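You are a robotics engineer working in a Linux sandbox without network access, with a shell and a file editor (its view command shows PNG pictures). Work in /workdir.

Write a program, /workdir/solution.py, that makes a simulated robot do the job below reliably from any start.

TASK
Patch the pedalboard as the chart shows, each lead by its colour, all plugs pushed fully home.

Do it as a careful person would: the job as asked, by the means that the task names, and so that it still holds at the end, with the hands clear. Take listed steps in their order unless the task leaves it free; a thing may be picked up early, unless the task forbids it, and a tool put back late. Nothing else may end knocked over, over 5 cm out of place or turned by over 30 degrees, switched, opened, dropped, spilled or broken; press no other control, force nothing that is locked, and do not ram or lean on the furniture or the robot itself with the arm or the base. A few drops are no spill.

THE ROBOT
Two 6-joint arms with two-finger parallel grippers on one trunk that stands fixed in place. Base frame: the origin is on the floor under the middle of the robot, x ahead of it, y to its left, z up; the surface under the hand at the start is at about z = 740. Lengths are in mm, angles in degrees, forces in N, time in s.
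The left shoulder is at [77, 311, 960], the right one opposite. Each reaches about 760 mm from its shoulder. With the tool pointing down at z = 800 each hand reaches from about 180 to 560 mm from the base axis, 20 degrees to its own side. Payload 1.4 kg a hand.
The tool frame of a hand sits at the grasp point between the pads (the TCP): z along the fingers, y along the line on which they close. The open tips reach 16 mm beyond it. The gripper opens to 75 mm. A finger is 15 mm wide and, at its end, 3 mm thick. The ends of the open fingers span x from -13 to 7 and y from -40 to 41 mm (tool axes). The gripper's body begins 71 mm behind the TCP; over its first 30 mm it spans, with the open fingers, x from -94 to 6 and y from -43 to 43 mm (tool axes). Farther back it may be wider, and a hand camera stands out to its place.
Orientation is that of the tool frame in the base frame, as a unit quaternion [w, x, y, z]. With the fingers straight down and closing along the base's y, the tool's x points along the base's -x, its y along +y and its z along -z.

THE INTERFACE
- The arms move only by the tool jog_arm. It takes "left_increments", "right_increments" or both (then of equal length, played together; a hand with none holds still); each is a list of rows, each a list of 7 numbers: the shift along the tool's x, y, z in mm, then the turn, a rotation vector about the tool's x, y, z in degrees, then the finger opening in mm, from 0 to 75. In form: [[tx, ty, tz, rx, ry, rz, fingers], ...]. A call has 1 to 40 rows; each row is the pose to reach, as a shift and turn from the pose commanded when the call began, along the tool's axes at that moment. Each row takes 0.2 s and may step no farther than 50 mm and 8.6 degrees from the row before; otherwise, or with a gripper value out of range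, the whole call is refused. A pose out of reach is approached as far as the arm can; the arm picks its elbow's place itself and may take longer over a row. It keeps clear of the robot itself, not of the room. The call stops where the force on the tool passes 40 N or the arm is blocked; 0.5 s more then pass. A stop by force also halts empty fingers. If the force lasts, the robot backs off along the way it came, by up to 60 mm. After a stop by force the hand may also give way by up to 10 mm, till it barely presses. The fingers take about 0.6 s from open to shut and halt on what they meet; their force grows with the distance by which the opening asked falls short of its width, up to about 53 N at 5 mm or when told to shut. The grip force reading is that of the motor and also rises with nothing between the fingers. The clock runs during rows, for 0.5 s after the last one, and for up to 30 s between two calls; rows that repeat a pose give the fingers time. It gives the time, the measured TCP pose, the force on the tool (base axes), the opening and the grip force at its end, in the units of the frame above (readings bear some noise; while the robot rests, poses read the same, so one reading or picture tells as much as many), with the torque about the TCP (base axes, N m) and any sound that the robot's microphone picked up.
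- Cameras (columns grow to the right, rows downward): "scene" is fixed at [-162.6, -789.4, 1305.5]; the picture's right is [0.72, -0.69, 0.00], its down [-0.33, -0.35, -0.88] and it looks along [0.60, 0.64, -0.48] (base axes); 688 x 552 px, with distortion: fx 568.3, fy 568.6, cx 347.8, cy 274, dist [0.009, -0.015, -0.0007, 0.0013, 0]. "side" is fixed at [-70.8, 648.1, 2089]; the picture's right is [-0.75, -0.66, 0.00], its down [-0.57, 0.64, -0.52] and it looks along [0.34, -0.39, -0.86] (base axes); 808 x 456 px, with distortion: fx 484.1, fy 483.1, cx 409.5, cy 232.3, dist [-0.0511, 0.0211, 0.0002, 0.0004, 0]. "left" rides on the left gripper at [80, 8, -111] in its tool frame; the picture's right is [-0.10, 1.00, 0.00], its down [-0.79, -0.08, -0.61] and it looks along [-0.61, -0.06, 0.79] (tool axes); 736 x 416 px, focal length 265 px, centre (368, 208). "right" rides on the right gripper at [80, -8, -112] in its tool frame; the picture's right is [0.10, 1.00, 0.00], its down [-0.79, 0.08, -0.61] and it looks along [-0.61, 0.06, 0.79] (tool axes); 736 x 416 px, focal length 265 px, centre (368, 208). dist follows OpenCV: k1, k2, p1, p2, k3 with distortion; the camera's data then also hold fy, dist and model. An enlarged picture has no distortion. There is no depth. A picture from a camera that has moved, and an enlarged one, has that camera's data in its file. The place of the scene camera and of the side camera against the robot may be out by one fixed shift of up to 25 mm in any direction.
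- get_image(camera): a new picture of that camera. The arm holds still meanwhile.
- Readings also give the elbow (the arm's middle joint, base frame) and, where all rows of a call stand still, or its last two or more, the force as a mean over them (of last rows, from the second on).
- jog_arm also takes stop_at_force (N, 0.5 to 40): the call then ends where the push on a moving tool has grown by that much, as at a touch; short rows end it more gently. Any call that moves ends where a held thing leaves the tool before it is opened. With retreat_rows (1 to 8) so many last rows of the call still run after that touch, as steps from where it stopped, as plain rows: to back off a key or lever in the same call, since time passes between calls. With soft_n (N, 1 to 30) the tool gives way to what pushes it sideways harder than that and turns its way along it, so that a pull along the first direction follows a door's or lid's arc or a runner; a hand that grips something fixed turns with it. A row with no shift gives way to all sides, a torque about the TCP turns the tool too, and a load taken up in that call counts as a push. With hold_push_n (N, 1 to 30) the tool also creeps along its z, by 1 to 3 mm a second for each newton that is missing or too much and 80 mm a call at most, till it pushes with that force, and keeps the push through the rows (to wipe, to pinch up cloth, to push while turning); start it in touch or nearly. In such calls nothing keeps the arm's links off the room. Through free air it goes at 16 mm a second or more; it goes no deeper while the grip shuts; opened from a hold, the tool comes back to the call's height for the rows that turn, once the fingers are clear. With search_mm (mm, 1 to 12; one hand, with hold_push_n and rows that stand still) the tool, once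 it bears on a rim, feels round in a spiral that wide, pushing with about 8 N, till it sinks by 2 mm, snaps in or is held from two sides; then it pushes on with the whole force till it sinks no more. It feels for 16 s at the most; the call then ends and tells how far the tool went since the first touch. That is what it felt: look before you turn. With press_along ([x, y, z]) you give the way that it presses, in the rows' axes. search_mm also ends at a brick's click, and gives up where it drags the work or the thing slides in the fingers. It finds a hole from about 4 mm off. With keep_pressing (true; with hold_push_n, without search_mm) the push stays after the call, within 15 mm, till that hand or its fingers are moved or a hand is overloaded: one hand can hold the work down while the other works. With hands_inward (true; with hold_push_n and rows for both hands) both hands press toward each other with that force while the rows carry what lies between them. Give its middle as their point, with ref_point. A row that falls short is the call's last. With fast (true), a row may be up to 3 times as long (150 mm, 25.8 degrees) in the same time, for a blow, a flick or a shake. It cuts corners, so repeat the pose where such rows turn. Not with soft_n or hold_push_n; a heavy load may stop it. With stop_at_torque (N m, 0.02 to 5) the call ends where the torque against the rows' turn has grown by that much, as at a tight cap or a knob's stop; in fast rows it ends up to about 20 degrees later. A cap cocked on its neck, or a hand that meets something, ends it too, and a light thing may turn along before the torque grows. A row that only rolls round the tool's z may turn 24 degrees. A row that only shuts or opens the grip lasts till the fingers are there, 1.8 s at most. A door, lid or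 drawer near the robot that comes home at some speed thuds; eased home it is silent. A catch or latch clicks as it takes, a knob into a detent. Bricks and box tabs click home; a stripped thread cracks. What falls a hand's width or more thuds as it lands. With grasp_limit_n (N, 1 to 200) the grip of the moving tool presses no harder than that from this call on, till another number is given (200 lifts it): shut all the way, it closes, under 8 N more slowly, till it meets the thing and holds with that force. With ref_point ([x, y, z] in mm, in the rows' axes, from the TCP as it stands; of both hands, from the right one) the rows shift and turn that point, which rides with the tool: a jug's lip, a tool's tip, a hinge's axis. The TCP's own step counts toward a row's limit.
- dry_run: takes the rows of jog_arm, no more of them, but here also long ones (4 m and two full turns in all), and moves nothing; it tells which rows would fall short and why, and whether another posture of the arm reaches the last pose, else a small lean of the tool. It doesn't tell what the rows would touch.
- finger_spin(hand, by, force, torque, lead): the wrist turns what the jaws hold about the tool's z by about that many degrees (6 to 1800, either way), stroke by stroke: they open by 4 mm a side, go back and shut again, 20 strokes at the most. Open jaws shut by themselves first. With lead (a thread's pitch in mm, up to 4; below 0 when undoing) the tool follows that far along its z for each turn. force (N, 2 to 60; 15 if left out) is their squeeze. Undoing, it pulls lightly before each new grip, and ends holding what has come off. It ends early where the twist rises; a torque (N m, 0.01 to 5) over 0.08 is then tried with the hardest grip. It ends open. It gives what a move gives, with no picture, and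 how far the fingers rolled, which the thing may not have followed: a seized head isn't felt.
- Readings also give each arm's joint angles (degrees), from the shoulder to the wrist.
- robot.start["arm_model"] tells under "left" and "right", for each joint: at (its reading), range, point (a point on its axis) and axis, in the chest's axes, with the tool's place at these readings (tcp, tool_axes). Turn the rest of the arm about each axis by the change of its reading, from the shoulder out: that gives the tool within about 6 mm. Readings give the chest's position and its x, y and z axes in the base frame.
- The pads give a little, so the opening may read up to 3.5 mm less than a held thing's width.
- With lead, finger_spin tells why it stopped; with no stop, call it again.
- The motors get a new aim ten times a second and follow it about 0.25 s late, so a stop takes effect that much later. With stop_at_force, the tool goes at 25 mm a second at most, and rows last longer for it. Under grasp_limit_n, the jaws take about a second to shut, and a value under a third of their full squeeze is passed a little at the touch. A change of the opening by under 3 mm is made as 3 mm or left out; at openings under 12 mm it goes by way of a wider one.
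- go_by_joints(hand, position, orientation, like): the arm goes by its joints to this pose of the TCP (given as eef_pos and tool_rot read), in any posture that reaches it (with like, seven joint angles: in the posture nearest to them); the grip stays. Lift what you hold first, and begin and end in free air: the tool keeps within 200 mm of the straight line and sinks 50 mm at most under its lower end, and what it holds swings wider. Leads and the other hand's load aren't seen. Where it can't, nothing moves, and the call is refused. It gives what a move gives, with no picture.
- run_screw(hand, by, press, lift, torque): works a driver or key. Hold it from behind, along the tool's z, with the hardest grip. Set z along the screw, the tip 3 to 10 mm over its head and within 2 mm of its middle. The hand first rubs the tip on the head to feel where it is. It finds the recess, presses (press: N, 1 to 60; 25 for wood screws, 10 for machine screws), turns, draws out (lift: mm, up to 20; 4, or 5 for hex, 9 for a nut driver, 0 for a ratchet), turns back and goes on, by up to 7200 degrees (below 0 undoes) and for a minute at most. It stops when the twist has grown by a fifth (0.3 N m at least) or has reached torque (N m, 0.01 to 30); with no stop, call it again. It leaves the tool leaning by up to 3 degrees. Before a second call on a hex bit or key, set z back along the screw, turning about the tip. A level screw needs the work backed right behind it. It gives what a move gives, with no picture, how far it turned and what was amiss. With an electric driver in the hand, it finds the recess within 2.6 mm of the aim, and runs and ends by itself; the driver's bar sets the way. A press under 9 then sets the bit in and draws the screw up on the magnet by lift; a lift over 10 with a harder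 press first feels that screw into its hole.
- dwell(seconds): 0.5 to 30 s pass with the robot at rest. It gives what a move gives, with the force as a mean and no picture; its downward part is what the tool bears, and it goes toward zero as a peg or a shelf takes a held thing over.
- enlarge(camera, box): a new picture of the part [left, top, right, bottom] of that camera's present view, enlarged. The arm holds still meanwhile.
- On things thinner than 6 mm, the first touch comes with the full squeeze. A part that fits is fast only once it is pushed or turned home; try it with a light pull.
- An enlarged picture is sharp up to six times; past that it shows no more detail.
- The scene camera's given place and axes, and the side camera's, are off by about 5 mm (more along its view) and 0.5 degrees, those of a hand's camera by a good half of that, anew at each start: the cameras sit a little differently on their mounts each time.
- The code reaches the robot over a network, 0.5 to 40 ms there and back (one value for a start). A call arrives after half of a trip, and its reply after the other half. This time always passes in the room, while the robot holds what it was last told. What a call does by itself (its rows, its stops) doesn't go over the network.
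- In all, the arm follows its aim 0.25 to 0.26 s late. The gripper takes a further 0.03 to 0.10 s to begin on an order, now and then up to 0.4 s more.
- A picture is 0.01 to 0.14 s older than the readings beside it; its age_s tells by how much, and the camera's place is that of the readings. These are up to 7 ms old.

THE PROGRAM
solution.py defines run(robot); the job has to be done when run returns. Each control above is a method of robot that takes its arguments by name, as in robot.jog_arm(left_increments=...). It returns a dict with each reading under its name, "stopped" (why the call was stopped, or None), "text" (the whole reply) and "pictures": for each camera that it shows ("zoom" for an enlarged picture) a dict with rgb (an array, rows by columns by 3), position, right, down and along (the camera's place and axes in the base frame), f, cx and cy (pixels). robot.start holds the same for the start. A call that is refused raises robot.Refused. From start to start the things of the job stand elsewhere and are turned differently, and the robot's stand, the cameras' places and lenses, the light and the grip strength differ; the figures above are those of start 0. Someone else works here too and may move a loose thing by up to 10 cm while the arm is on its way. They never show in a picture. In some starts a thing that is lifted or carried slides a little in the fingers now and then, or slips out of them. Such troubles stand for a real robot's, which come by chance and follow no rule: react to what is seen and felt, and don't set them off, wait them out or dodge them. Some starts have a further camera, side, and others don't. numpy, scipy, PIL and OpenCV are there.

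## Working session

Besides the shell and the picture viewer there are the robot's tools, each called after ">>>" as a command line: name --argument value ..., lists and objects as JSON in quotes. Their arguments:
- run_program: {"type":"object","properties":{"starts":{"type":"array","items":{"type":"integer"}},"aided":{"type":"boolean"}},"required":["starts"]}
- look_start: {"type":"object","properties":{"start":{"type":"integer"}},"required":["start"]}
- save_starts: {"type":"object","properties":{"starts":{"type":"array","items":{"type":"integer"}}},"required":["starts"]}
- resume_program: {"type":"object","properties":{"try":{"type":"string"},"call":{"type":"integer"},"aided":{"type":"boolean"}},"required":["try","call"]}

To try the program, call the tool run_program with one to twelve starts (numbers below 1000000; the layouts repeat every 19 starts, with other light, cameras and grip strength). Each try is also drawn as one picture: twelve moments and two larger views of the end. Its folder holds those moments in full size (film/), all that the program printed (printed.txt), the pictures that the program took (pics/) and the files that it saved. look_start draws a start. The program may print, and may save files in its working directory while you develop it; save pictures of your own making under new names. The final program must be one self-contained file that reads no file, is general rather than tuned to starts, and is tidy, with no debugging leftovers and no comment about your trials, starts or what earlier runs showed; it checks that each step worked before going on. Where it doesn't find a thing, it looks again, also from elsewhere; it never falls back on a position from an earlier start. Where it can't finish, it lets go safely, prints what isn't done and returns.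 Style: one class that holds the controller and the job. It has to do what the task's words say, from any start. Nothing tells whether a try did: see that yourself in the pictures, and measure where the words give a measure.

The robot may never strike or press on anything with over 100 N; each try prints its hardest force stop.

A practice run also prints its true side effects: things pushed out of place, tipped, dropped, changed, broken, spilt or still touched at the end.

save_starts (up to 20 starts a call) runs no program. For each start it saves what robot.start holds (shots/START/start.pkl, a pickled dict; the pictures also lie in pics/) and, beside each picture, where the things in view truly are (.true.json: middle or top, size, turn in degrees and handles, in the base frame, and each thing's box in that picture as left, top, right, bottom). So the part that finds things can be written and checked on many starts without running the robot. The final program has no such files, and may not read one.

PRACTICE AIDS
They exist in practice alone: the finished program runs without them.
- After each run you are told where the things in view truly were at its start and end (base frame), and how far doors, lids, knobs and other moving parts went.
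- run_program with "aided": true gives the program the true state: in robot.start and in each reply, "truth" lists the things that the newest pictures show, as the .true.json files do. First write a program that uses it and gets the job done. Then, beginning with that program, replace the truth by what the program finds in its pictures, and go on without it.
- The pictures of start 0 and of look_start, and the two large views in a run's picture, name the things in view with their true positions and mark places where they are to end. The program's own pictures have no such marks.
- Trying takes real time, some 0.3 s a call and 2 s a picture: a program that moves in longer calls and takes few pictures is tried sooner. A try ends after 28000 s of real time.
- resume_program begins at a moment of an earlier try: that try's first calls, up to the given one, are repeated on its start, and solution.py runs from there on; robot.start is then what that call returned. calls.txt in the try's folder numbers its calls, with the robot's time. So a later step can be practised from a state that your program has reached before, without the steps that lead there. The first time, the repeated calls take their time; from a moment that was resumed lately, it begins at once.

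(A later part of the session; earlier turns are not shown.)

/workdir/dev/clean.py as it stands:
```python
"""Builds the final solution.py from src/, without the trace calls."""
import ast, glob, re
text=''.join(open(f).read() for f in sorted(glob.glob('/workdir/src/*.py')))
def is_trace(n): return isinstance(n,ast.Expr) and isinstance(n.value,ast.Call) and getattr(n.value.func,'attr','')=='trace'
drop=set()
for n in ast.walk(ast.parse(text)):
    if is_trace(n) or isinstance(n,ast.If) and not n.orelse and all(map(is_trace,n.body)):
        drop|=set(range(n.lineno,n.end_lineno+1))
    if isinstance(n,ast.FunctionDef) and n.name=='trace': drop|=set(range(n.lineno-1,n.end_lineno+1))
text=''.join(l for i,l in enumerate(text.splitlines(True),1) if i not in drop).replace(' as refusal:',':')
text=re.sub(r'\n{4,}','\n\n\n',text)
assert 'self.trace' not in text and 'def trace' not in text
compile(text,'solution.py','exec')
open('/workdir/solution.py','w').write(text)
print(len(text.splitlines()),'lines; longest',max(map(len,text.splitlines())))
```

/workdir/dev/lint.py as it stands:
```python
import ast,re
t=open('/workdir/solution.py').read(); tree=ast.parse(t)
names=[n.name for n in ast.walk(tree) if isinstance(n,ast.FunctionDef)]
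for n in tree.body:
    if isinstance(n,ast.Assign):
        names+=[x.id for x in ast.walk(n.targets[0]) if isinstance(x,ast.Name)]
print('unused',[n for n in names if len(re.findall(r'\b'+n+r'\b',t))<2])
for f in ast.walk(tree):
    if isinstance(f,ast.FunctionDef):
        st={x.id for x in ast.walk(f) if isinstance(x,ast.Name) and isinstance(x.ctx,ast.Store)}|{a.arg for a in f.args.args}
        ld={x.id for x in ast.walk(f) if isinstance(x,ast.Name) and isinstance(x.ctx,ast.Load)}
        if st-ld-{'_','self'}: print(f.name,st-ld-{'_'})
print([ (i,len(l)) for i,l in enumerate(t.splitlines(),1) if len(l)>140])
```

>>> run_program --starts '[78,80,82,84,89,85,67,68,69,71,72,73]' --aided true

```text
start 78: the program ran to its end; ended at 1922 s after 2332 calls; force stops 0; side effects: none; picture: runs/048_start78/film.png
truly, at the start (base frame, mm): red pedal lead middle [378.0, 569.0, 743.0]; red patch plug middle [275.0, 529.0, 747.0], turned -58.0 degrees; red patch plug middle [297.0, 493.0, 747.0], turned -58.0 degrees; yellow pedal lead middle [454.0, -501.0, 743.0]; yellow patch plug middle [364.0, -434.0, 747.0], turned -116.0 degrees; yellow patch plug middle [347.0, -472.0, 747.0], turned -116.0 degrees; green pedal lead middle [520.0, -572.0, 745.0]; green patch plug middle [411.0, -554.0, 747.0], turned -91.0 degrees; green patch plug middle [410.0, -592.0, 747.0], turned -89.0 degrees; blue pedal lead middle [587.0, 494.0, 743.0]; blue patch plug middle [479.0, 468.0, 747.0], turned -66.0 degrees; blue patch plug middle [497.0, 430.0, 747.0], turned -66.0 degrees
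truly, at the end (base frame, mm): red pedal lead middle [330.0, 117.0, 766.0]; red patch plug middle [417.0, 38.0, 787.0], turned 74.0 degrees; red patch plug middle [443.0, 134.0, 787.0], turned 75.0 degrees; yellow pedal lead middle [288.0, -49.0, 769.0]; yellow patch plug middle [363.0, -155.0, 787.0], turned 74.0 degrees; yellow patch plug middle [406.0, -1.0, 787.0], turned 75.0 degrees; green pedal lead middle [272.0, -95.0, 774.0]; green patch plug middle [353.0, -194.0, 787.0], turned 74.0 degrees; green patch plug middle [390.0, -59.0, 787.0], turned 75.0 degrees; blue pedal lead middle [324.0, 16.0, 768.0]; blue patch plug middle [379.0, -97.0, 787.0], turned 73.0 degrees; blue patch plug middle [433.0, 95.0, 787.0], turned 74.0 degrees
truly, parts that move: teal box inner wall turns from 90 (shut) to 0 (open) degrees: 0 at the start, 0 to 0 on the way, 0 at the end; teal box front wall turns from 90 (shut) to 0 (open) degrees: -0 at the start, -0 to -0 on the way, -0 at the end; teal box right front ear turns from 90 (shut) to 0 (open) degrees: -0 at the start, -0 to -0 on the way, -0 at the end; teal box right side turns from 90 (shut) to 0 (open) degrees: 0 at the start, 0 to 0 on the way, 0 at the end
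All four leads are patched and their plugs are home.

start 80: the program ran to its end; ended at 1754 s after 2085 calls; force stops 0; side effects: none; picture: runs/048_start80/film.png
truly, at the start (base frame, mm): red pedal lead middle [510.0, 527.0, 743.0]; red patch plug middle [400.0, 544.0, 747.0], turned -88.0 degrees; red patch plug middle [402.0, 502.0, 747.0], turned -88.0 degrees; yellow pedal lead middle [537.0, -414.0, 743.0]; yellow patch plug middle [428.0, -434.0, 747.0], turned -69.0 degrees; yellow patch plug middle [443.0, -473.0, 747.0], turned -69.0 degrees; green pedal lead middle [617.0, -590.0, 743.0]; green patch plug middle [519.0, -536.0, 747.0], turned -108.0 degrees; green patch plug middle [507.0, -576.0, 747.0], turned -108.0 degrees; blue pedal lead middle [631.0, 428.0, 743.0]; blue patch plug middle [526.0, 463.0, 747.0], turned -98.0 degrees; blue patch plug middle [520.0, 422.0, 747.0], turned -98.0 degrees
truly, at the end (base frame, mm): red pedal lead middle [409.0, 109.0, 769.0]; red patch plug middle [499.0, 36.0, 787.0], turned 75.0 degrees; red patch plug middle [524.0, 132.0, 787.0], turned 75.0 degrees; yellow pedal lead middle [388.0, -60.0, 769.0]; yellow patch plug middle [489.0, -3.0, 787.0], turned 76.0 degrees; yellow patch plug middle [448.0, -158.0, 787.0], turned 75.0 degrees; green pedal lead middle [357.0, -97.0, 769.0]; green patch plug middle [437.0, -196.0, 787.0], turned 75.0 degrees; green patch plug middle [473.0, -61.0, 787.0], turned 76.0 degrees; blue pedal lead middle [416.0, 16.0, 770.0]; blue patch plug middle [514.0, 93.0, 787.0], turned 76.0 degrees; blue patch plug middle [463.0, -99.0, 787.0], turned 75.0 degrees
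truly, parts that move: teal box left front ear turns from 90 (shut) to 0 (open) degrees: -0 at the start, -0 to -0 on the way, -0 at the end; teal box right front ear turns from 90 (shut) to 0 (open) degrees: -0 at the start, -0 to -0 on the way, -0 at the end; teal box right side turns from 90 (shut) to 0 (open) degrees: 0 at the start, 0 to 0 on the way, 0 at the end; teal box right back ear turns from 90 (shut) to 0 (open) degrees: 0 at the start, 0 to 0 on the way, 0 at the end
All four leads are patched and their plugs are home.

start 82: the program ran to its end; ended at 1823 s after 2114 calls; force stops 0; side effects: none; picture: runs/048_start82/film.png
truly, at the start (base frame, mm): red pedal lead middle [538.0, 536.0, 744.0]; red patch plug middle [429.0, 556.0, 747.0], turned -89.0 degrees; red patch plug middle [428.0, 513.0, 747.0], turned -89.0 degrees; yellow pedal lead middle [543.0, -519.0, 743.0]; yellow patch plug middle [452.0, -453.0, 747.0], turned -116.0 degrees; yellow patch plug middle [435.0, -491.0, 747.0], turned -115.0 degrees; green pedal lead middle [577.0, -556.0, 745.0]; green patch plug middle [469.0, -537.0, 747.0], turned -91.0 degrees; green patch plug middle [467.0, -580.0, 747.0], turned -87.0 degrees; blue pedal lead middle [409.0, 492.0, 743.0]; blue patch plug middle [303.0, 458.0, 747.0], turned -62.0 degrees; blue patch plug middle [323.0, 421.0, 747.0], turned -62.0 degrees; pedalboard middle [479.0, 48.0, 789.0], turned -102.0 degrees; patching work board middle [464.0, 51.0, 751.0], turned -102.0 degrees
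truly, at the end (base frame, mm): red pedal lead middle [352.0, 197.0, 764.0]; red patch plug middle [444.0, 128.0, 787.0], turned 78.0 degrees; red patch plug middle [464.0, 225.0, 787.0], turned 79.0 degrees; yellow pedal lead middle [342.0, 30.0, 773.0]; yellow patch plug middle [404.0, -68.0, 787.0], turned 78.0 degrees; yellow patch plug middle [437.0, 88.0, 787.0], turned 79.0 degrees; green pedal lead middle [316.0, -4.0, 770.0]; green patch plug middle [397.0, -108.0, 787.0], turned 78.0 degrees; green patch plug middle [425.0, 29.0, 787.0], turned 79.0 degrees; blue pedal lead middle [347.0, 111.0, 769.0]; blue patch plug middle [417.0, -9.0, 787.0], turned 78.0 degrees; blue patch plug middle [456.0, 186.0, 787.0], turned 79.0 degrees
All four leads are patched and their plugs are home.

start 84: the program ran to its end; ended at 1716 s after 2045 calls; force stops 0; side effects: none; picture: runs/048_start84/film.png
truly, at the start (base frame, mm): red pedal lead middle [591.0, 555.0, 743.0]; red patch plug middle [493.0, 607.0, 747.0], turned -107.0 degrees; red patch plug middle [480.0, 567.0, 747.0], turned -107.0 degrees; yellow pedal lead middle [612.0, -328.0, 743.0]; yellow patch plug middle [508.0, -289.0, 747.0], turned -100.0 degrees; yellow patch plug middle [500.0, -330.0, 747.0], turned -100.0 degrees; green pedal lead middle [491.0, -430.0, 743.0]; green patch plug middle [381.0, -442.0, 747.0], turned -73.0 degrees; green patch plug middle [393.0, -482.0, 747.0], turned -73.0 degrees; blue pedal lead middle [452.0, 461.0, 743.0]; blue patch plug middle [355.0, 515.0, 747.0], turned -108.0 degrees; blue patch plug middle [342.0, 475.0, 747.0], turned -108.0 degrees
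truly, at the end (base frame, mm): red pedal lead middle [295.0, 111.0, 765.0]; red patch plug middle [400.0, 65.0, 787.0], turned 91.0 degrees; red patch plug middle [398.0, 165.0, 787.0], turned 92.0 degrees; yellow pedal lead middle [301.0, -55.0, 767.0]; yellow patch plug middle [403.0, -135.0, 787.0], turned 90.0 degrees; yellow patch plug middle [401.0, 25.0, 787.0], turned 92.0 degrees; green pedal lead middle [300.0, -104.0, 768.0]; green patch plug middle [404.0, -175.0, 787.0], turned 90.0 degrees; green patch plug middle [402.0, -35.0, 787.0], turned 92.0 degrees; blue pedal lead middle [307.0, 23.0, 767.0]; blue patch plug middle [402.0, -75.0, 787.0], turned 90.0 degrees; blue patch plug middle [399.0, 125.0, 787.0], turned 92.0 degrees
All four leads are patched and their plugs are home.

start 89: the program ran to its end; ended at 1956 s after 2317 calls; force stops 0; side effects: none; picture: runs/048_start89/film.png
truly, at the start (base frame, mm): red pedal lead middle [388.0, 526.0, 743.0]; red patch plug middle [279.0, 501.0, 747.0], turned -66.0 degrees; red patch plug middle [296.0, 463.0, 747.0], turned -66.0 degrees; yellow pedal lead middle [516.0, -444.0, 743.0]; yellow patch plug middle [405.0, -446.0, 747.0], turned -78.0 degrees; yellow patch plug middle [413.0, -487.0, 747.0], turned -78.0 degrees; green pedal lead middle [469.0, -560.0, 743.0]; green patch plug middle [359.0, -546.0, 747.0], turned -86.0 degrees; green patch plug middle [362.0, -587.0, 747.0], turned -87.0 degrees; blue pedal lead middle [600.0, 413.0, 743.0]; blue patch plug middle [498.0, 455.0, 747.0], turned -102.0 degrees; blue patch plug middle [489.0, 414.0, 747.0], turned -102.0 degrees; pedalboard middle [478.0, 54.0, 789.0], turned -80.0 degrees; patching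 work board middle [464.0, 52.0, 751.0], turned -80.0 degrees
truly, at the end (base frame, mm): red pedal lead middle [306.0, 143.0, 764.0]; red patch plug middle [417.0, 114.0, 787.0], turned 100.0 degrees; red patch plug middle [400.0, 212.0, 787.0], turned 100.0 degrees; yellow pedal lead middle [357.0, -18.0, 769.0]; yellow patch plug middle [424.0, 74.0, 787.0], turned 101.0 degrees; yellow patch plug middle [451.0, -83.0, 787.0], turned 99.0 degrees; green pedal lead middle [359.0, -65.0, 772.0]; green patch plug middle [434.0, 15.0, 787.0], turned 101.0 degrees; green patch plug middle [458.0, -123.0, 787.0], turned 100.0 degrees; blue pedal lead middle [334.0, 67.0, 764.0]; blue patch plug middle [441.0, -24.0, 787.0], turned 100.0 degrees; blue patch plug middle [407.0, 173.0, 787.0], turned 100.0 degrees
All four leads are patched and their plugs are home.

start 85: the program ran to its end; ended at 1474 s after 1774 calls; force stops 0; side effects: none; picture: runs/048_start85/film.png
truly, at the start (base frame, mm): red pedal lead middle [407.0, 406.0, 743.0]; red patch plug middle [297.0, 392.0, 747.0], turned -72.0 degrees; red patch plug middle [310.0, 352.0, 747.0], turned -72.0 degrees; yellow pedal lead middle [421.0, -446.0, 743.0]; yellow patch plug middle [319.0, -491.0, 747.0], turned -55.0 degrees; yellow patch plug middle [343.0, -525.0, 747.0], turned -55.0 degrees; green pedal lead middle [541.0, -568.0, 743.0]; green patch plug middle [430.0, -578.0, 747.0], turned -74.0 degrees; green patch plug middle [442.0, -618.0, 747.0], turned -74.0 degrees; blue pedal lead middle [599.0, 395.0, 743.0]; blue patch plug middle [488.0, 390.0, 747.0], turned -77.0 degrees; blue patch plug middle [498.0, 349.0, 747.0], turned -77.0 degrees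; pedalboard middle [462.0, -53.0, 789.0], turned -81.0 degrees; patching work board middle [447.0, -55.0, 751.0], turned -81.0 degrees
truly, at the end (base frame, mm): red pedal lead middle [289.0, 40.0, 765.0]; red patch plug middle [399.0, 9.0, 787.0], turned 99.0 degrees; red patch plug middle [384.0, 107.0, 787.0], turned 100.0 degrees; yellow pedal lead middle [319.0, -124.0, 764.0]; yellow patch plug middle [429.0, -189.0, 787.0], turned 98.0 degrees; yellow patch plug middle [405.0, -31.0, 787.0], turned 99.0 degrees; green pedal lead middle [324.0, -172.0, 766.0]; green patch plug middle [435.0, -228.0, 787.0], turned 98.0 degrees; green patch plug middle [414.0, -90.0, 787.0], turned 99.0 degrees; blue pedal lead middle [314.0, -46.0, 765.0]; blue patch plug middle [420.0, -130.0, 787.0], turned 98.0 degrees; blue patch plug middle [390.0, 68.0, 787.0], turned 99.0 degrees
truly, parts that move: teal box wall top turns from 90 (shut) to 0 (open) degrees: -0 at the start, -0 to -0 on the way, -0 at the end; teal box front wall turns from 90 (shut) to 0 (open) degrees: -0 at the start, -0 to -0 on the way, -0 at the end; teal box inner wall turns from 90 (shut) to 0 (open) degrees: 0 at the start, 0 to 0 on the way, 0 at the end; teal box right front ear turns from 90 (shut) to 0 (open) degrees: -0 at the start, -0 to -0 on the way, -0 at the end; teal box right side turns from 90 (shut) to 0 (open) degrees: 0 at the start, 0 to 0 on the way, 0 at the end; teal box right back ear turns from 90 (shut) to 0 (open) degrees: 0 at the start, 0 to 0 on the way, 0 at the end
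All four leads are patched and their plugs are home.

start 67: the program ran to its end; ended at 2718 s after 3263 calls; force stops 0; side effects: none; picture: runs/048_start67/film.png
truly, at the start (base frame, mm): red pedal lead middle [390.0, 301.0, 743.0]; red patch plug middle [290.0, 350.0, 747.0], turned -105.0 degrees; red patch plug middle [279.0, 309.0, 747.0], turned -105.0 degrees; yellow pedal lead middle [400.0, -595.0, 752.0]; yellow patch plug middle [309.0, -532.0, 747.0], turned -115.0 degrees; yellow patch plug middle [292.0, -570.0, 747.0], turned -115.0 degrees; green pedal lead middle [487.0, -566.0, 743.0]; green patch plug middle [378.0, -589.0, 747.0], turned -68.0 degrees; green patch plug middle [394.0, -627.0, 747.0], turned -68.0 degrees; blue pedal lead middle [597.0, 310.0, 743.0]; blue patch plug middle [505.0, 373.0, 747.0], turned -113.0 degrees; blue patch plug middle [488.0, 334.0, 747.0], turned -113.0 degrees; pedalboard middle [451.0, -112.0, 789.0], turned -86.0 degrees; patching work board middle [436.0, -113.0, 751.0], turned -86.0 degrees
truly, at the end (base frame, mm): red pedal lead middle [291.0, 16.0, 767.0]; red patch plug middle [387.0, 64.0, 787.0], turned 89.0 degrees; red patch plug middle [385.0, -36.0, 787.0], turned 88.0 degrees; yellow pedal lead middle [302.0, -153.0, 791.0]; yellow patch plug middle [381.0, -236.0, 787.0], turned 88.0 degrees; yellow patch plug middle [384.0, -76.0, 787.0], turned 88.0 degrees; green pedal lead middle [290.0, -213.0, 792.0]; green patch plug middle [380.0, -276.0, 787.0], turned 89.0 degrees; green patch plug middle [383.0, -136.0, 787.0], turned 89.0 degrees; blue pedal lead middle [306.0, -87.0, 789.0]; blue patch plug middle [386.0, 24.0, 787.0], turned 90.0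 degrees; blue patch plug middle [382.0, -176.0, 787.0], turned 88.0 degrees; pedalboard middle [442.0, -107.0, 789.0], turned -91.0 degrees; patching work board middle [445.0, -112.0, 751.0], turned -86.0 degrees
All four leads are patched and their plugs are home.

start 68: the program ran to its end; ended at 1727 s after 2095 calls; force stops 0; side effects: none; picture: runs/048_start68/film.png
truly, at the start (base frame, mm): red pedal lead middle [385.0, 565.0, 743.0]; red patch plug middle [281.0, 527.0, 747.0], turned -59.0 degrees; red patch plug middle [303.0, 491.0, 747.0], turned -59.0 degrees; yellow pedal lead middle [601.0, -432.0, 743.0]; yellow patch plug middle [490.0, -429.0, 747.0], turned -80.0 degrees; yellow patch plug middle [497.0, -471.0, 747.0], turned -81.0 degrees; green pedal lead middle [374.0, -577.0, 743.0]; green patch plug middle [292.0, -501.0, 747.0], turned -122.0 degrees; green patch plug middle [270.0, -537.0, 747.0], turned -122.0 degrees; blue pedal lead middle [607.0, 448.0, 743.0]; blue patch plug middle [496.0, 444.0, 747.0], turned -77.0 degrees; blue patch plug middle [506.0, 403.0, 747.0], turned -78.0 degrees; pedalboard middle [430.0, -3.0, 789.0], turned -99.0 degrees; patching work board middle [415.0, -1.0, 751.0], turned -99.0 degrees
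truly, at the end (base frame, mm): red pedal lead middle [296.0, 138.0, 766.0]; red patch plug middle [393.0, 75.0, 787.0], turned 81.0 degrees; red patch plug middle [408.0, 173.0, 787.0], turned 82.0 degrees; yellow pedal lead middle [323.0, -67.0, 784.0]; yellow patch plug middle [386.0, 35.0, 787.0], turned 81.0 degrees; yellow patch plug middle [362.0, -123.0, 787.0], turned 81.0 degrees; green pedal lead middle [265.0, -75.0, 769.0]; green patch plug middle [356.0, -163.0, 787.0], turned 81.0 degrees; green patch plug middle [377.0, -25.0, 787.0], turned 82.0 degrees; blue pedal lead middle [294.0, 48.0, 767.0]; blue patch plug middle [371.0, -64.0, 787.0], turned 81.0 degrees; blue patch plug middle [402.0, 133.0, 787.0], turned 82.0 degrees
All four leads are patched and their plugs are home.

start 69: the program ran to its end; ended at 2186 s after 2494 calls; force stops 0; side effects: none; picture: runs/048_start69/film.png
truly, at the start (base frame, mm): red pedal lead middle [639.0, 523.0, 743.0]; red patch plug middle [528.0, 514.0, 747.0], turned -74.0 degrees; red patch plug middle [540.0, 473.0, 747.0], turned -74.0 degrees; yellow pedal lead middle [644.0, -513.0, 743.0]; yellow patch plug middle [537.0, -486.0, 747.0], turned -94.0 degrees; yellow patch plug middle [532.0, -528.0, 747.0], turned -93.0 degrees; green pedal lead middle [630.0, -597.0, 743.0]; green patch plug middle [519.0, -581.0, 747.0], turned -87.0 degrees; green patch plug middle [524.0, -622.0, 747.0], turned -87.0 degrees; blue pedal lead middle [570.0, 436.0, 743.0]; blue patch plug middle [461.0, 419.0, 747.0], turned -70.0 degrees; blue patch plug middle [475.0, 379.0, 747.0], turned -70.0 degrees
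truly, at the end (base frame, mm): red pedal lead middle [323.0, -25.0, 765.0]; red patch plug middle [435.0, -50.0, 787.0], turned 102.0 degrees; red patch plug middle [414.0, 48.0, 787.0], turned 103.0 degrees; yellow pedal lead middle [361.0, -186.0, 768.0]; yellow patch plug middle [477.0, -245.0, 787.0], turned 102.0 degrees; yellow patch plug middle [444.0, -89.0, 787.0], turned 103.0 degrees; green pedal lead middle [369.0, -235.0, 775.0]; green patch plug middle [456.0, -148.0, 787.0], turned -77.0 degrees; green patch plug middle [485.0, -284.0, 787.0], turned -78.0 degrees; blue pedal lead middle [375.0, -107.0, 782.0]; blue patch plug middle [423.0, 9.0, 787.0], turned 104.0 degrees; blue patch plug middle [464.0, -186.0, 787.0], turned 101.0 degrees
truly, parts that move: teal box left front ear turns from 90 (shut) to 0 (open) degrees: -0 at the start, -0 to -0 on the way, -0 at the end; teal box back wall turns from 90 (shut) to 0 (open) degrees: -0 at the start, -0 to -0 on the way, -0 at the end; teal box front wall turns from 90 (shut) to 0 (open) degrees: -0 at the start, -0 to -0 on the way, -0 at the end; teal box right back ear turns from 90 (shut) to 0 (open) degrees: 0 at the start, 0 to 0 on the way, 0 at the end
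All four leads are patched and their plugs are home.

start 71: the program ran to its end; ended at 1394 s after 1668 calls; force stops 0; side effects: none; picture: runs/048_start71/film.png
truly, at the start (base frame, mm): red pedal lead middle [547.0, 594.0, 743.0]; red patch plug middle [437.0, 606.0, 747.0], turned -85.0 degrees; red patch plug middle [440.0, 564.0, 747.0], turned -85.0 degrees; yellow pedal lead middle [653.0, -281.0, 743.0]; yellow patch plug middle [544.0, -305.0, 747.0], turned -67.0 degrees; yellow patch plug middle [561.0, -343.0, 747.0], turned -67.0 degrees; green pedal lead middle [492.0, -426.0, 743.0]; green patch plug middle [394.0, -479.0, 747.0], turned -50.0 degrees; green patch plug middle [421.0, -512.0, 747.0], turned -51.0 degrees; blue pedal lead middle [536.0, 495.0, 743.0]; blue patch plug middle [425.0, 500.0, 747.0], turned -81.0 degrees; blue patch plug middle [431.0, 458.0, 747.0], turned -81.0 degrees
truly, at the end (base frame, mm): red pedal lead middle [355.0, 160.0, 765.0]; red patch plug middle [462.0, 115.0, 787.0], turned 92.0 degrees; red patch plug middle [458.0, 215.0, 787.0], turned 93.0 degrees; yellow pedal lead middle [367.0, -10.0, 765.0]; yellow patch plug middle [469.0, -84.0, 787.0], turned 92.0 degrees; yellow patch plug middle [463.0, 75.0, 787.0], turned 93.0 degrees; green pedal lead middle [366.0, -55.0, 767.0]; green patch plug middle [471.0, -124.0, 787.0], turned 92.0 degrees; green patch plug middle [465.0, 15.0, 787.0], turned 93.0 degrees; blue pedal lead middle [371.0, 71.0, 764.0]; blue patch plug middle [466.0, -24.0, 787.0], turned 91.0 degrees; blue patch plug middle [459.0, 175.0, 787.0], turned 93.0 degrees
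truly, parts that move: teal box back wall turns from 90 (shut) to 0 (open) degrees: -0 at the start, -0 to -0 on the way, -0 at the end; teal box right back ear turns from 90 (shut) to 0 (open) degrees: 0 at the start, 0 to 0 on the way, 0 at the end; teal box lid turns from 90 (shut) to 0 (open) degrees: 0 at the start, 0 to 0 on the way, 0 at the end
All four leads are patched and their plugs are home.

start 72: the program ran to its end; ended at 1870 s after 2148 calls; force stops 0; side effects: none; picture: runs/048_start72/film.png
truly, at the start (base frame, mm): red pedal lead middle [629.0, 436.0, 743.0]; red patch plug middle [520.0, 459.0, 747.0], turned -91.0 degrees; red patch plug middle [519.0, 417.0, 747.0], turned -91.0 degrees; yellow pedal lead middle [671.0, -521.0, 743.0]; yellow patch plug middle [560.0, -528.0, 747.0], turned -75.0 degrees; yellow patch plug middle [571.0, -569.0, 747.0], turned -75.0 degrees; green pedal lead middle [469.0, -640.0, 743.0]; green patch plug middle [383.0, -570.0, 747.0], turned -118.0 degrees; green patch plug middle [363.0, -607.0, 747.0], turned -119.0 degrees; blue pedal lead middle [480.0, 301.0, 743.0]; blue patch plug middle [394.0, 371.0, 747.0], turned -119.0 degrees; blue patch plug middle [374.0, 335.0, 747.0], turned -119.0 degrees; pedalboard middle [516.0, -152.0, 789.0], turned -87.0 degrees; patching work board middle [501.0, -153.0, 751.0], turned -87.0 degrees
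truly, at the end (base frame, mm): red pedal lead middle [355.0, -42.0, 765.0]; red patch plug middle [462.0, -85.0, 787.0], turned 92.0 degrees; red patch plug middle [457.0, 15.0, 787.0], turned 93.0 degrees; yellow pedal lead middle [367.0, -208.0, 765.0]; yellow patch plug middle [471.0, -284.0, 787.0], turned 92.0 degrees; yellow patch plug middle [463.0, -125.0, 787.0], turned 93.0 degrees; green pedal lead middle [367.0, -258.0, 766.0]; green patch plug middle [473.0, -324.0, 787.0], turned 92.0 degrees; green patch plug middle [466.0, -185.0, 787.0], turned 93.0 degrees; blue pedal lead middle [373.0, -130.0, 765.0]; blue patch plug middle [458.0, -25.0, 787.0], turned -87.0 degrees; blue patch plug middle [468.0, -224.0, 787.0], turned -88.0 degrees
truly, parts that move: teal box right side turns from 90 (shut) to 0 (open) degrees: 0 at the start, 0 to 0 on the way, 0 at the end
All four leads are patched and their plugs are home.

start 73: the program ran to its end; ended at 1651 s after 1954 calls; force stops 0; side effects: none; picture: runs/048_start73/film.png
truly, at the start (base frame, mm): red pedal lead middle [526.0, 573.0, 743.0]; red patch plug middle [415.0, 563.0, 747.0], turned -74.0 degrees; red patch plug middle [427.0, 522.0, 747.0], turned -74.0 degrees; yellow pedal lead middle [406.0, -552.0, 749.0]; yellow patch plug middle [323.0, -479.0, 747.0], turned -121.0 degrees; yellow patch plug middle [302.0, -515.0, 747.0], turned -121.0 degrees; green pedal lead middle [539.0, -515.0, 743.0]; green patch plug middle [431.0, -537.0, 747.0], turned -68.0 degrees; green patch plug middle [446.0, -576.0, 747.0], turned -68.0 degrees; blue pedal lead middle [519.0, 494.0, 743.0]; blue patch plug middle [411.0, 469.0, 747.0], turned -66.0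 degrees; blue patch plug middle [428.0, 430.0, 747.0], turned -66.0 degrees
truly, at the end (base frame, mm): red pedal lead middle [256.0, 73.0, 766.0]; red patch plug middle [366.0, 36.0, 787.0], turned 96.0 degrees; red patch plug middle [354.0, 135.0, 787.0], turned 97.0 degrees; yellow pedal lead middle [280.0, -93.0, 765.0]; yellow patch plug middle [389.0, -162.0, 787.0], turned 96.0 degrees; yellow patch plug middle [370.0, -4.0, 787.0], turned 97.0 degrees; green pedal lead middle [283.0, -142.0, 767.0]; green patch plug middle [393.0, -202.0, 787.0], turned 96.0 degrees; green patch plug middle [377.0, -63.0, 787.0], turned 97.0 degrees; blue pedal lead middle [278.0, -15.0, 765.0]; blue patch plug middle [382.0, -102.0, 787.0], turned 96.0 degrees; blue patch plug middle [359.0, 96.0, 787.0], turned 97.0 degrees
truly, parts that move: teal box left front ear turns from 90 (shut) to 0 (open) degrees: -0 at the start, -0 to -0 on the way, -0 at the end; teal box inner wall turns from 90 (shut) to 0 (open) degrees: 0 at the start, 0 to 0 on the way, 0 at the end; teal box wall top turns from 90 (shut) to 0 (open) degrees: -0 at the start, -0 to -0 on the way, -0 at the end; teal box front wall turns from 90 (shut) to 0 (open) degrees: -0 at the start, -0 to -0 on the way, -0 at the end; teal box left side turns from 90 (shut) to 0 (open) degrees: 0 at the start, 0 to 0 on the way, 0 at the end; teal box right back ear turns from 90 (shut) to 0 (open) degrees: 0 at the start, 0 to 0 on the way, 0 at the end
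All four leads are patched and their plugs are home.
```

```bash
cd /workdir; python3 tmp/sum.py '048_*' | sed -E 's/ [0-9]+:STOP//g; s/( [0-9]+)+( [0-9]+!? )/\2/g; s/pick([+-])w13/p\1/g' | tr -s '\n ' ' ' | sed 's/ ==/\n==/g'
```

```text
== 048_start67 guess guess 58:L-b n2 p- lay 180:L-b n2 p- lay 282:HELD 286:HELD stage 328:L-b n2 plan(r,24,j5) p+ aaa eee Dr 25! j5=-0 478:L-b n1 487:L-r n2 p- lay 600:L-r n2 p- lay 702:HELD stage 747:L-r n2 plan(r,24,j2) p+ aaa eee Dr 25! j2=-0 890:L-r n1 x p- stage 961:L-r n1 plan(r,24,j0) p+ aaaa eee Dr j0=12 1083:PH0 j0=12 Dl 25! j0=0 1142:L-b n1 plan(r,14,j1) 1157:L-b n1 plan(r,14,j1) 1169:L-b n1 plan(r,18,j1) 1181:L-b n1 TUG 1197:L-b n1 TUG 1213:L-b n1 TUG w3.4 1272:L-b n1 TUG w0.0 1299:L-b n1 TUG w1.1 1326:L-b n1 TUG w3.4 1380:L-b n1 TUG w0.9 1407:L-y n2 p- lay 1523:L-y n2 plan(r,24,j3) p+ aa eee Dr 25! j3=-0 1655:L-y n1 plan(r,24,j6) p+ aa eee Dr 25! j6=-1 1796:L-g n2 p- lay 1913:L-g n2 plan(r,24,j4) p+ aaa eee Dr 25! j4=-0 2079:L-g n1 plan(r,24,j7) 2105:L-g n1 plan(r,30,j7) p+ aa eee Dr 29! j7=-0 j0=-0 j1=0? j2=-0 j3=-0 j4=-1 j5=-0 j6=-0 j7=-1 2275:L-b n1 2280:L-b n1 TUG w3.8 2314:HELD 2324:L-b x n1 2337:L-b n1 TUG w4.0 2393:L-b n1 x p-P stage 2455:HELD stage 2459:HELD stage 2483:L-b noway noway n1 noway noway TUG w3.2 2585:L-b n1 p- stage 2660:L-b n1 plan(r,24,j1) p+ aa eee Dr j1=0? j1=0? 2793:HELD j1=0? j1=0? 2807:L-b n1 TUG 2846:L-b n0 TUG w3.1 2994:L-b n1 plan(r,24,j1) p+ aaa eee Dr j1=13 3161:PH1 j1=13 Dl 25! j1=0 j0=-0 j1=-0 j2=-0 j3=-0 j4=0 j5=0 j6=-0 j7=0
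== 048_start68 guess 56:L-b n2 p- lay 166:L-b n2 plan(l,18,j5) pick+w12 aaa eee Dl j5=13 311:PH5 j5=13 327:PH5 j5=13 Dl 34 j5=10 393:PH5 j5=11 Dr 34 j5=4 458:L-b n1 plan(l,18,j1) p+ aa eee Dl 23! j1=-1 582:L-y n2 p- lay 695:HELD 699:L-y n2 x p- lay 813:L-y n2 plan(r,18,j6) p+ aa eee Dr 27! j6=-1 980:L-y n1 plan(r,18,j3) pick+w12 aa eee Dr 23! j3=-0 1152:L-g n2 p- lay 1265:L-g n2 plan(r,18,j4) p+ aaa eee Dr 27! j4=-1 1419:L-g noway n1 plan(r,14,j7) p+ aa eee Dr 25! j7=-1 1558:L-r n2 p- lay 1673:L-r n2 plan(l,24,j2) pick+w12 aaa eee Dl 25! j2=-0 1823:L-r n1 plan(l,24,j0) p+ aa eee aa eee Dl 23! j0=-1 j0=-1 j1=-0 j2=-0 j3=-0 j4=-0 j5=3 j6=-0 j7=-0 2006:PH5 j5=4 Dr 21! j5=1 j0=-0 j1=-0 j2=-0 j3=-0 j4=-0 j5=-1 j6=-0 j7=-0
== 048_start69 guess 54:L-b n2 p- lay 180:L-b n2 p- lay 288:HELD stage 329:L-b x n1 plan(r,24,j5) p+ aa eee Dr j5=13 467:PH5 j5=14 Dr 34 j5=11 541:PH5 j5=11 Dr 570:HELD j5=11 577:PH5 j5=11 Dr 31! j5=-0 628:L-b n1 plan(r,24,j1) p+ aa eee Dr j1=12 742:PH1 j1=12 Dl 23! j1=1 811:L-y n2 p- lay 926:L-y n2 plan(r,24,j3) p+ aaaa eee Dr 23! j3=-0 1072:L-y n1 plan(r,24,j6) p+ aaa eee Dr j6=13 1181:PH6 j6=14 Dr 34 j6=11 1256:PH6 j6=11 Dr 34 j6=7 1332:PH6 j6=7 Dr 34! j6=1 1402:L-g n2 x p- lay 1465:HELD stage 1514:L-g n2 p- lay 1634:L-g n2 plan(r,24,j4) p+ aaa eee Dr 21! j4=-1 1774:L-g n1 plan(r,24,j7) p+ aaa eee Dr j7=12 1899:PH7 j7=12 Dr 27! j7=0 1954:L-r n2 p- lay 2081:L-r n2 plan(l,24,j2) x p+ aa eee Dl 23! j2=-0 2212:L-r n1 p- stage 2276:L-r n1 plan(r,24,j0) p+ aaa eee Dr j0=12 2393:PH0 j0=13 Dl 29! j0=0 j0=-0 j1=-1 j2=-1 j3=-3 j4=-1 j5=-1 j6=-0 j7=-0
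== 048_start71 guess 62:L-b n2 p- lay 176:L-b n2 plan(l,24,j5) p+ aa eee Dl j5=12 300:PH5 j5=13 Dr 23! j5=1 350:L-b n1 plan(l,24,j1) p+ aa eee Dl 23! j1=-0 478:L-y n2 p- lay 591:L-y n2 plan(r,24,j6) p+ aa eee Dr 23! j6=-0 718:L-y n1 plan(r,24,j3) p+ aaaa eee Dr 23! j3=-0 880:L-g n2 p- lay 1001:L-g n2 plan(r,24,j4) p+ aaa eee Dr 23! j4=-0 1140:L-g n1 plan(r,24,j7) p+ aa eee Dr 23! j7=-0 1267:L-r n2 p- lay 1380:L-r n2 plan(l,24,j2) p+ aa eee Dl 25! j2=-1 1507:L-r n1 plan(l,24,j0) p+ aa eee Dl 23! j0=-1 j0=-1 j1=-0 j2=-0 j3=-0 j4=-1 j5=0 j6=-0 j7=-0
== 048_start72 guess 54:L-b n2 p- lay 170:L-b n2 x p- lay 284:L-b n2 p- lay 404:L-b n2 p- lay 522:L-b n2 plan(r,24,j1) p+ aaa eee Dr j1=12 629:PH1 j1=12 Dl 23! j1=1 693:L-b n1 plan(r,24,j5) p+ aa eee Dr 23! j5=-1 825:L-y n2 x p- lay 950:L-y n2 plan(r,24,j3) p+ aa eee Dr 21! j3=-1 1073:L-y n1 plan(r,24,j6) p+ aa eee Dr 23! j6=0 1197:L-g n2 x p- lay 1310:L-g n2 plan(r,24,j4) p+ aa eee Dr 23! j4=-0 1437:L-g n1 plan(r,24,j7) p+ aa eee Dr 27! j7=-0 1575:L-r n2 p- lay 1696:L-r n2 plan(l,24,j2) p+ aaaa eee Dl 23! j2=-0 1864:L-r n1 plan(l,24,j0) p+ aa eee Dl 34 j0=13 1994:PH0 j0=14 Dl 34 j0=11 2064:PH0 j0=12 Dl 27! j0=1 j0=-0 j1=-0 j2=-0 j3=-0 j4=-1 j5=-1 j6=-0 j7=-0
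== 048_start73 guess 54:L-b n2 p- lay 160:L-b n2 plan(l,18,j5) p+ aaaa eee Dl j5=13 325:PH5 j5=14 Dr 33! j5=1 397:L-b noway noway n1 plan(r,18,j1) p+ aa eee Dr j1=12 513:PH1 j1=12 Dl 29! j1=-0 588:L-y n2 p- lay 691:L-y n2 plan(r,18,j3) p+ aa eee Dr 29! j3=-0 822:L-y n1 plan(r,14,j6) p+ aaa eee Dr 27! j6=-0 971:L-g n2 p- lay 1090:L-g n2 plan(r,18,j4) p+ aa eee Dr 25! j4=-0 1234:L-g n1 plan(r,24,j7) p+ aa eee Dr 27! j7=0 1373:L-r n2 p- lay 1482:L-r n2 plan(l,18,j2) p+ aaaa eee Dl 25! j2=-0 1650:L-r n1 plan(r,18,j0) p+ aaa eee Dr j0=13 1768:PH0 j0=13 Dl 34 j0=11 1847:PH0 j0=11 Dl 27! j0=0 j0=-0 j1=-0 j2=-0 j3=-0 j4=-1 j5=-0 j6=-0 j7=-0
== 048_start78 guess 54:L-b n2 p- lay 172:L-b n2 p- lay 295:L-b n2 p- lay 415:L-b n2 plan(r,24,j1) p+ aaaa eee Dr j1=12 546:PH1 j1=13 Dl 34 j1=11 607:PH1 j1=11 Dl 31! j1=1 669:L-b n1 678:L-r n2 p- lay 813:L-r n2 p+ lay 931:L-r n2 plan(l,24,j0) p+ TRAIL aa eee Dl 27! j0=-1 1134:L-r n1 plan(l,24,j2) p+ aa eee Dl 27! j2=-0 1269:L-b n1 plan(l,24,j5) p+ aa eee Dl 23! j5=-0 1396:L-y n2 p- lay 1501:L-y n2 p- lay 1611:L-y n2 plan(r,24,j3) p+ aaaa eee Dr 21! j3=-1 1767:L-y n1 plan(r,24,j6) p+ aa eee Dr 23! j6=-0 1897:L-g n2 p- lay 2016:L-g n2 plan(r,24,j4) p+ aaa eee Dr 23! j4=-1 2163:L-g n1 plan(r,24,j7) p+ aa eee Dr 29! j7=-1 j0=-0 j1=-0 j2=-0 j3=-0 j4=-1 j5=-0 j6=-0 j7=-1
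== 048_start80 guess 68:L-b n2 p- lay 183:L-b n2 p- lay 291:L-b n2 plan(l,24,j5) p+ aaaa eee Dl 23! j5=-0 445:L-b n1 plan(l,24,j1) p+ aaaa eee Dl 23! j1=-0 590:L-y n2 p- lay 709:L-y n2 pick-w12 lay 829:L-y n2 plan(r,24,j3) p+ aa eee Dr 21! j3=-1 957:L-y n1 plan(l,37,j6) p+ aaa eee Dl j6=12 1081:PH6 j6=13 Dr 27! j6=1 1135:L-g n2 p- lay 1250:L-g n2 plan(r,24,j4) p+ aa eee Dr 23! j4=-0 1382:L-g n1 plan(r,30,j7) pick+w12 aaaa eee Dr 1510:HELD j7=14 1517:PH7 j7=15 Dr 34 j7=11 1586:PH7 j7=11 Dr 25! j7=2 1647:L-r n2 p- lay 1764:L-r n2 plan(l,24,j2) pick+w12 aaaa eee Dl 23! j2=-0 1908:L-r n1 plan(l,24,j0) pick+w12 aaa eee Dl 23! j0=-0 j0=-0 j1=-0 j2=-1 j3=-0 j4=-1 j5=-0 j6=-0 j7=1
== 048_start82 guess 54:L-b n2 71:L-r n2 p- lay 190:L-r n2 plan(l,24,j2) p+ aa eee Dl 25! j2=0 325:L-r n1 plan(l,24,j0) p+ aa eee Dl 23! j0=-1 470:L-b n2 p- lay 571:L-b n2 plan(l,24,j5) p+ aaa eee Dl 23! j5=-0 726:L-b n1 plan(l,24,j1) 760:L-b n1 plan(l,30,j1) 785:L-b n1 TUG w3.4 854:L-b n1 plan(l,24,j1) p+ aaaa eee Dl 29! j1=-0 1012:L-y n2 1030:L-g n2 p- lay 1149:L-g n2 plan(r,24,j4) p+ aaaa eee Dr 27! j4=-0 1319:L-g n1 plan(r,18,j7) p+ aaaa eee Dr 34 j7=13 1465:PH7 j7=14 Dr 34 j7=11 1528:PH7 j7=11 Dr 27! j7=1 1584:L-y n2 p- lay 1691:L-y n2 plan(r,24,j6) p+ TRAIL aaaa eee Dr 23! j6=1 1884:L-y n1 plan(l,24,j3) p+P 1931:HELD aa eee aa eee aa eee Dl 23! j3=-0 j0=-1 j1=-0 j2=-0 j3=-0 j4=-1 j5=-1 j6=1 j7=-0
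== 048_start84 guess 58:L-b n2 p- lay 170:L-b n2 plan(l,24,j5) p+ aaa eee Dl j5=12 315:PH5 j5=13 Dr 34 j5=11 390:PH5 j5=11 Dl 25! j5=2 440:L-b n1 plan(l,24,j1) p+ aaaa eee Dl 23! j1=-1 594:L-y n2 p- lay 701:L-y n2 plan(r,24,j3) p+ aaa eee Dr 23 832:REFUSED 833:REFUSED 25! 840:HELD j3=0? 853:HELD j3=-0 859:L-y n1 plan(r,24,j6) p+ aa eee Dr 23! j6=-0 991:L-g n2 p- lay 1110:L-g n2 plan(r,24,j4) p+ aaa eee Dr 34 j4=12 1267:PH4 j4=13 Dr 34 j4=11 1341:PH4 j4=12 Dl 34 j4=4 1411:PH4 j4=3 Dr 21! j4=1 1470:L-g n1 plan(r,24,j7) p+ aa eee Dr 23! j7=-1 1597:L-r n2 p- lay 1722:L-r n2 plan(l,24,j2) p+ aaa eee Dl 25! j2=-0 1861:L-r n1 plan(l,24,j0) p+ aaa eee Dl 29! j0=-1 j0=-1 j1=-0 j2=-0 j3=-0 j4=-1 j5=-0 j6=-0 j7=-0
== 048_start85 guess 62:L-b n2 p- lay 176:L-b n2 plan(l,24,j5) p+ aa eee Dl j5=12 280:PH5 j5=13 Dr 34 j5=6 346:PH5 j5=7 Dl 21! j5=0 403:L-b n1 plan(r,24,j1) p+ aa eee Dr j1=12 511:PH1 j1=13 Dl 29! j1=0 587:L-y n2 p- lay 712:L-y n2 plan(r,24,j3) p+ aaaa eee Dr 23! j3=-1 861:L-y n1 plan(r,24,j6) p+ aa eee Dr 23! j6=-0 984:L-g n2 p- lay 1095:L-g n2 plan(r,24,j4) p+ aaaa eee Dr 23! j4=-0 1244:L-g n1 plan(r,24,j7) p+ aa eee Dr 23! j7=-0 1365:L-r n2 p- lay 1480:L-r n2 plan(l,24,j2) p+ aa eee Dl 21! j2=-0 1614:L-r n1 plan(l,24,j0) p+ aa eee Dl 25! j0=-1 j0=-1 j1=-1 j2=-0 j3=-0 j4=-1 j5=-0 j6=-0 j7=-0
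== 048_start89 guess 54:L-b n2 p- lay 174:L-b n2 plan(l,24,j5) p+ aaaa eee Dl j5=13 330:PH5 333:HELD j5=13 Dr 32! j5=1 403:L-b n1 TUG w3.6 481:L-b n1 plan(l,24,j1) p+ aa eee Dl 566:HELD j1=12 573:PH1 j1=12 Dl 31! j1=-0 634:L-y n2 p- lay 751:L-y n2 p- lay 871:L-y n2 plan(r,24,j3) p+ aa eee Dr 21! j3=-0 994:L-y n1 plan(r,24,j6) p+ aaaa eee Dr 23! j6=0 1139:L-g n2 p- lay 1260:L-g n2 p- lay 1368:L-g n2 plan(r,24,j4) p+ aaa eee aa eee Dr 23! j4=-0 1526:L-g n1 plan(r,24,j7) p+ aa eee Dr j7=13 1648:PH7 j7=13 Dr 34 j7=4 1727:PH7 j7=4 Dr 34 j7=4 1784:PH7 j7=5 Dr 34 j7=5 1835:L-r n2 p- lay 1950:L-r n2 plan(l,24,j2) p+ aa eee Dl 25! j2=-0 2076:L-r n1 plan(l,24,j0) p+ aa eee Dl 25! j0=-1 j0=-1 j1=-0 j2=-0 j3=-0 j4=-1 j5=-0 j6=-0 j7=3 2231:PH7 j7=4 Dr 21! j7=1 j0=-0 j1=-0 j2=-0 j3=-0 j4=-1 j5=-0 j6=-0 j7=-0 
```

```bash
cd /workdir && ls && ls src dev tmp | head -100 && wc -l src/* && python3 dev/clean.py && python3 dev/lint.py && wc solution.py
```

```text
__pycache__
dev
keep
pics
runs
shots
solution.py
src
start0
tmp
dev:
__pycache__
base.py
bfit.py
build.sh
clean.py
dbg.py
ed.py
lg.sh
lint.py
mont.py
sol.py
tools.py

src:
a_geom.py
b_board.py
c_plug.py
c_read.py
d_const.py
e_class.py
f_job.py
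g_main.py

tmp:
a.jpg
a.png
a.py
apex.py
b.py
ba.pkl
ba.py
ba2.pkl
ba2.py
boards.pkl
boards.py
c1.py
c2.py
cal.py
centre.pkl
ch.py
ch2.py
ch3.py
chartpics.pkl
d1.py
d2.py
d3.py
e1.py
e2.py
e3.py
e4.py
e5.py
e6.py
e7.py
err.pkl
err.py
err2.py
err3.py
evp.py
ex.pkl
ex.py
exp.py
exp_dry.py
fb.py
fp.py
fp2.py
fr.png
fr.py
full.py
h1.py
help.py
hold.py
iktest.py
lay.py
layouts.pkl
lean.py
ly.py
ly.txt
m.jpg
m1.py
m2.py
m3.py
m4.py
m5.py
m6.py
m_left_0.jpg
m_left_1.jpg
m_left_2.jpg
m_right_0.jpg
m_right_1.jpg
m_right_2.jpg
m_scene_0.jpg
m_scene_1.jpg
m_scene_2.jpg
m_side_0.jpg
m_side_1.jpg
m_side_2.jpg
mont.py
one.py
play.py
   133 src/a_geom.py
   212 src/b_board.py
   167 src/c_plug.py
    46 src/c_read.py
    65 src/d_const.py
   377 src/e_class.py
   930 src/f_job.py
     4 src/g_main.py
  1934 total
1897 lines; longest 140
unused ['__init__']
[]
  1897  13578 106818 solution.py
```

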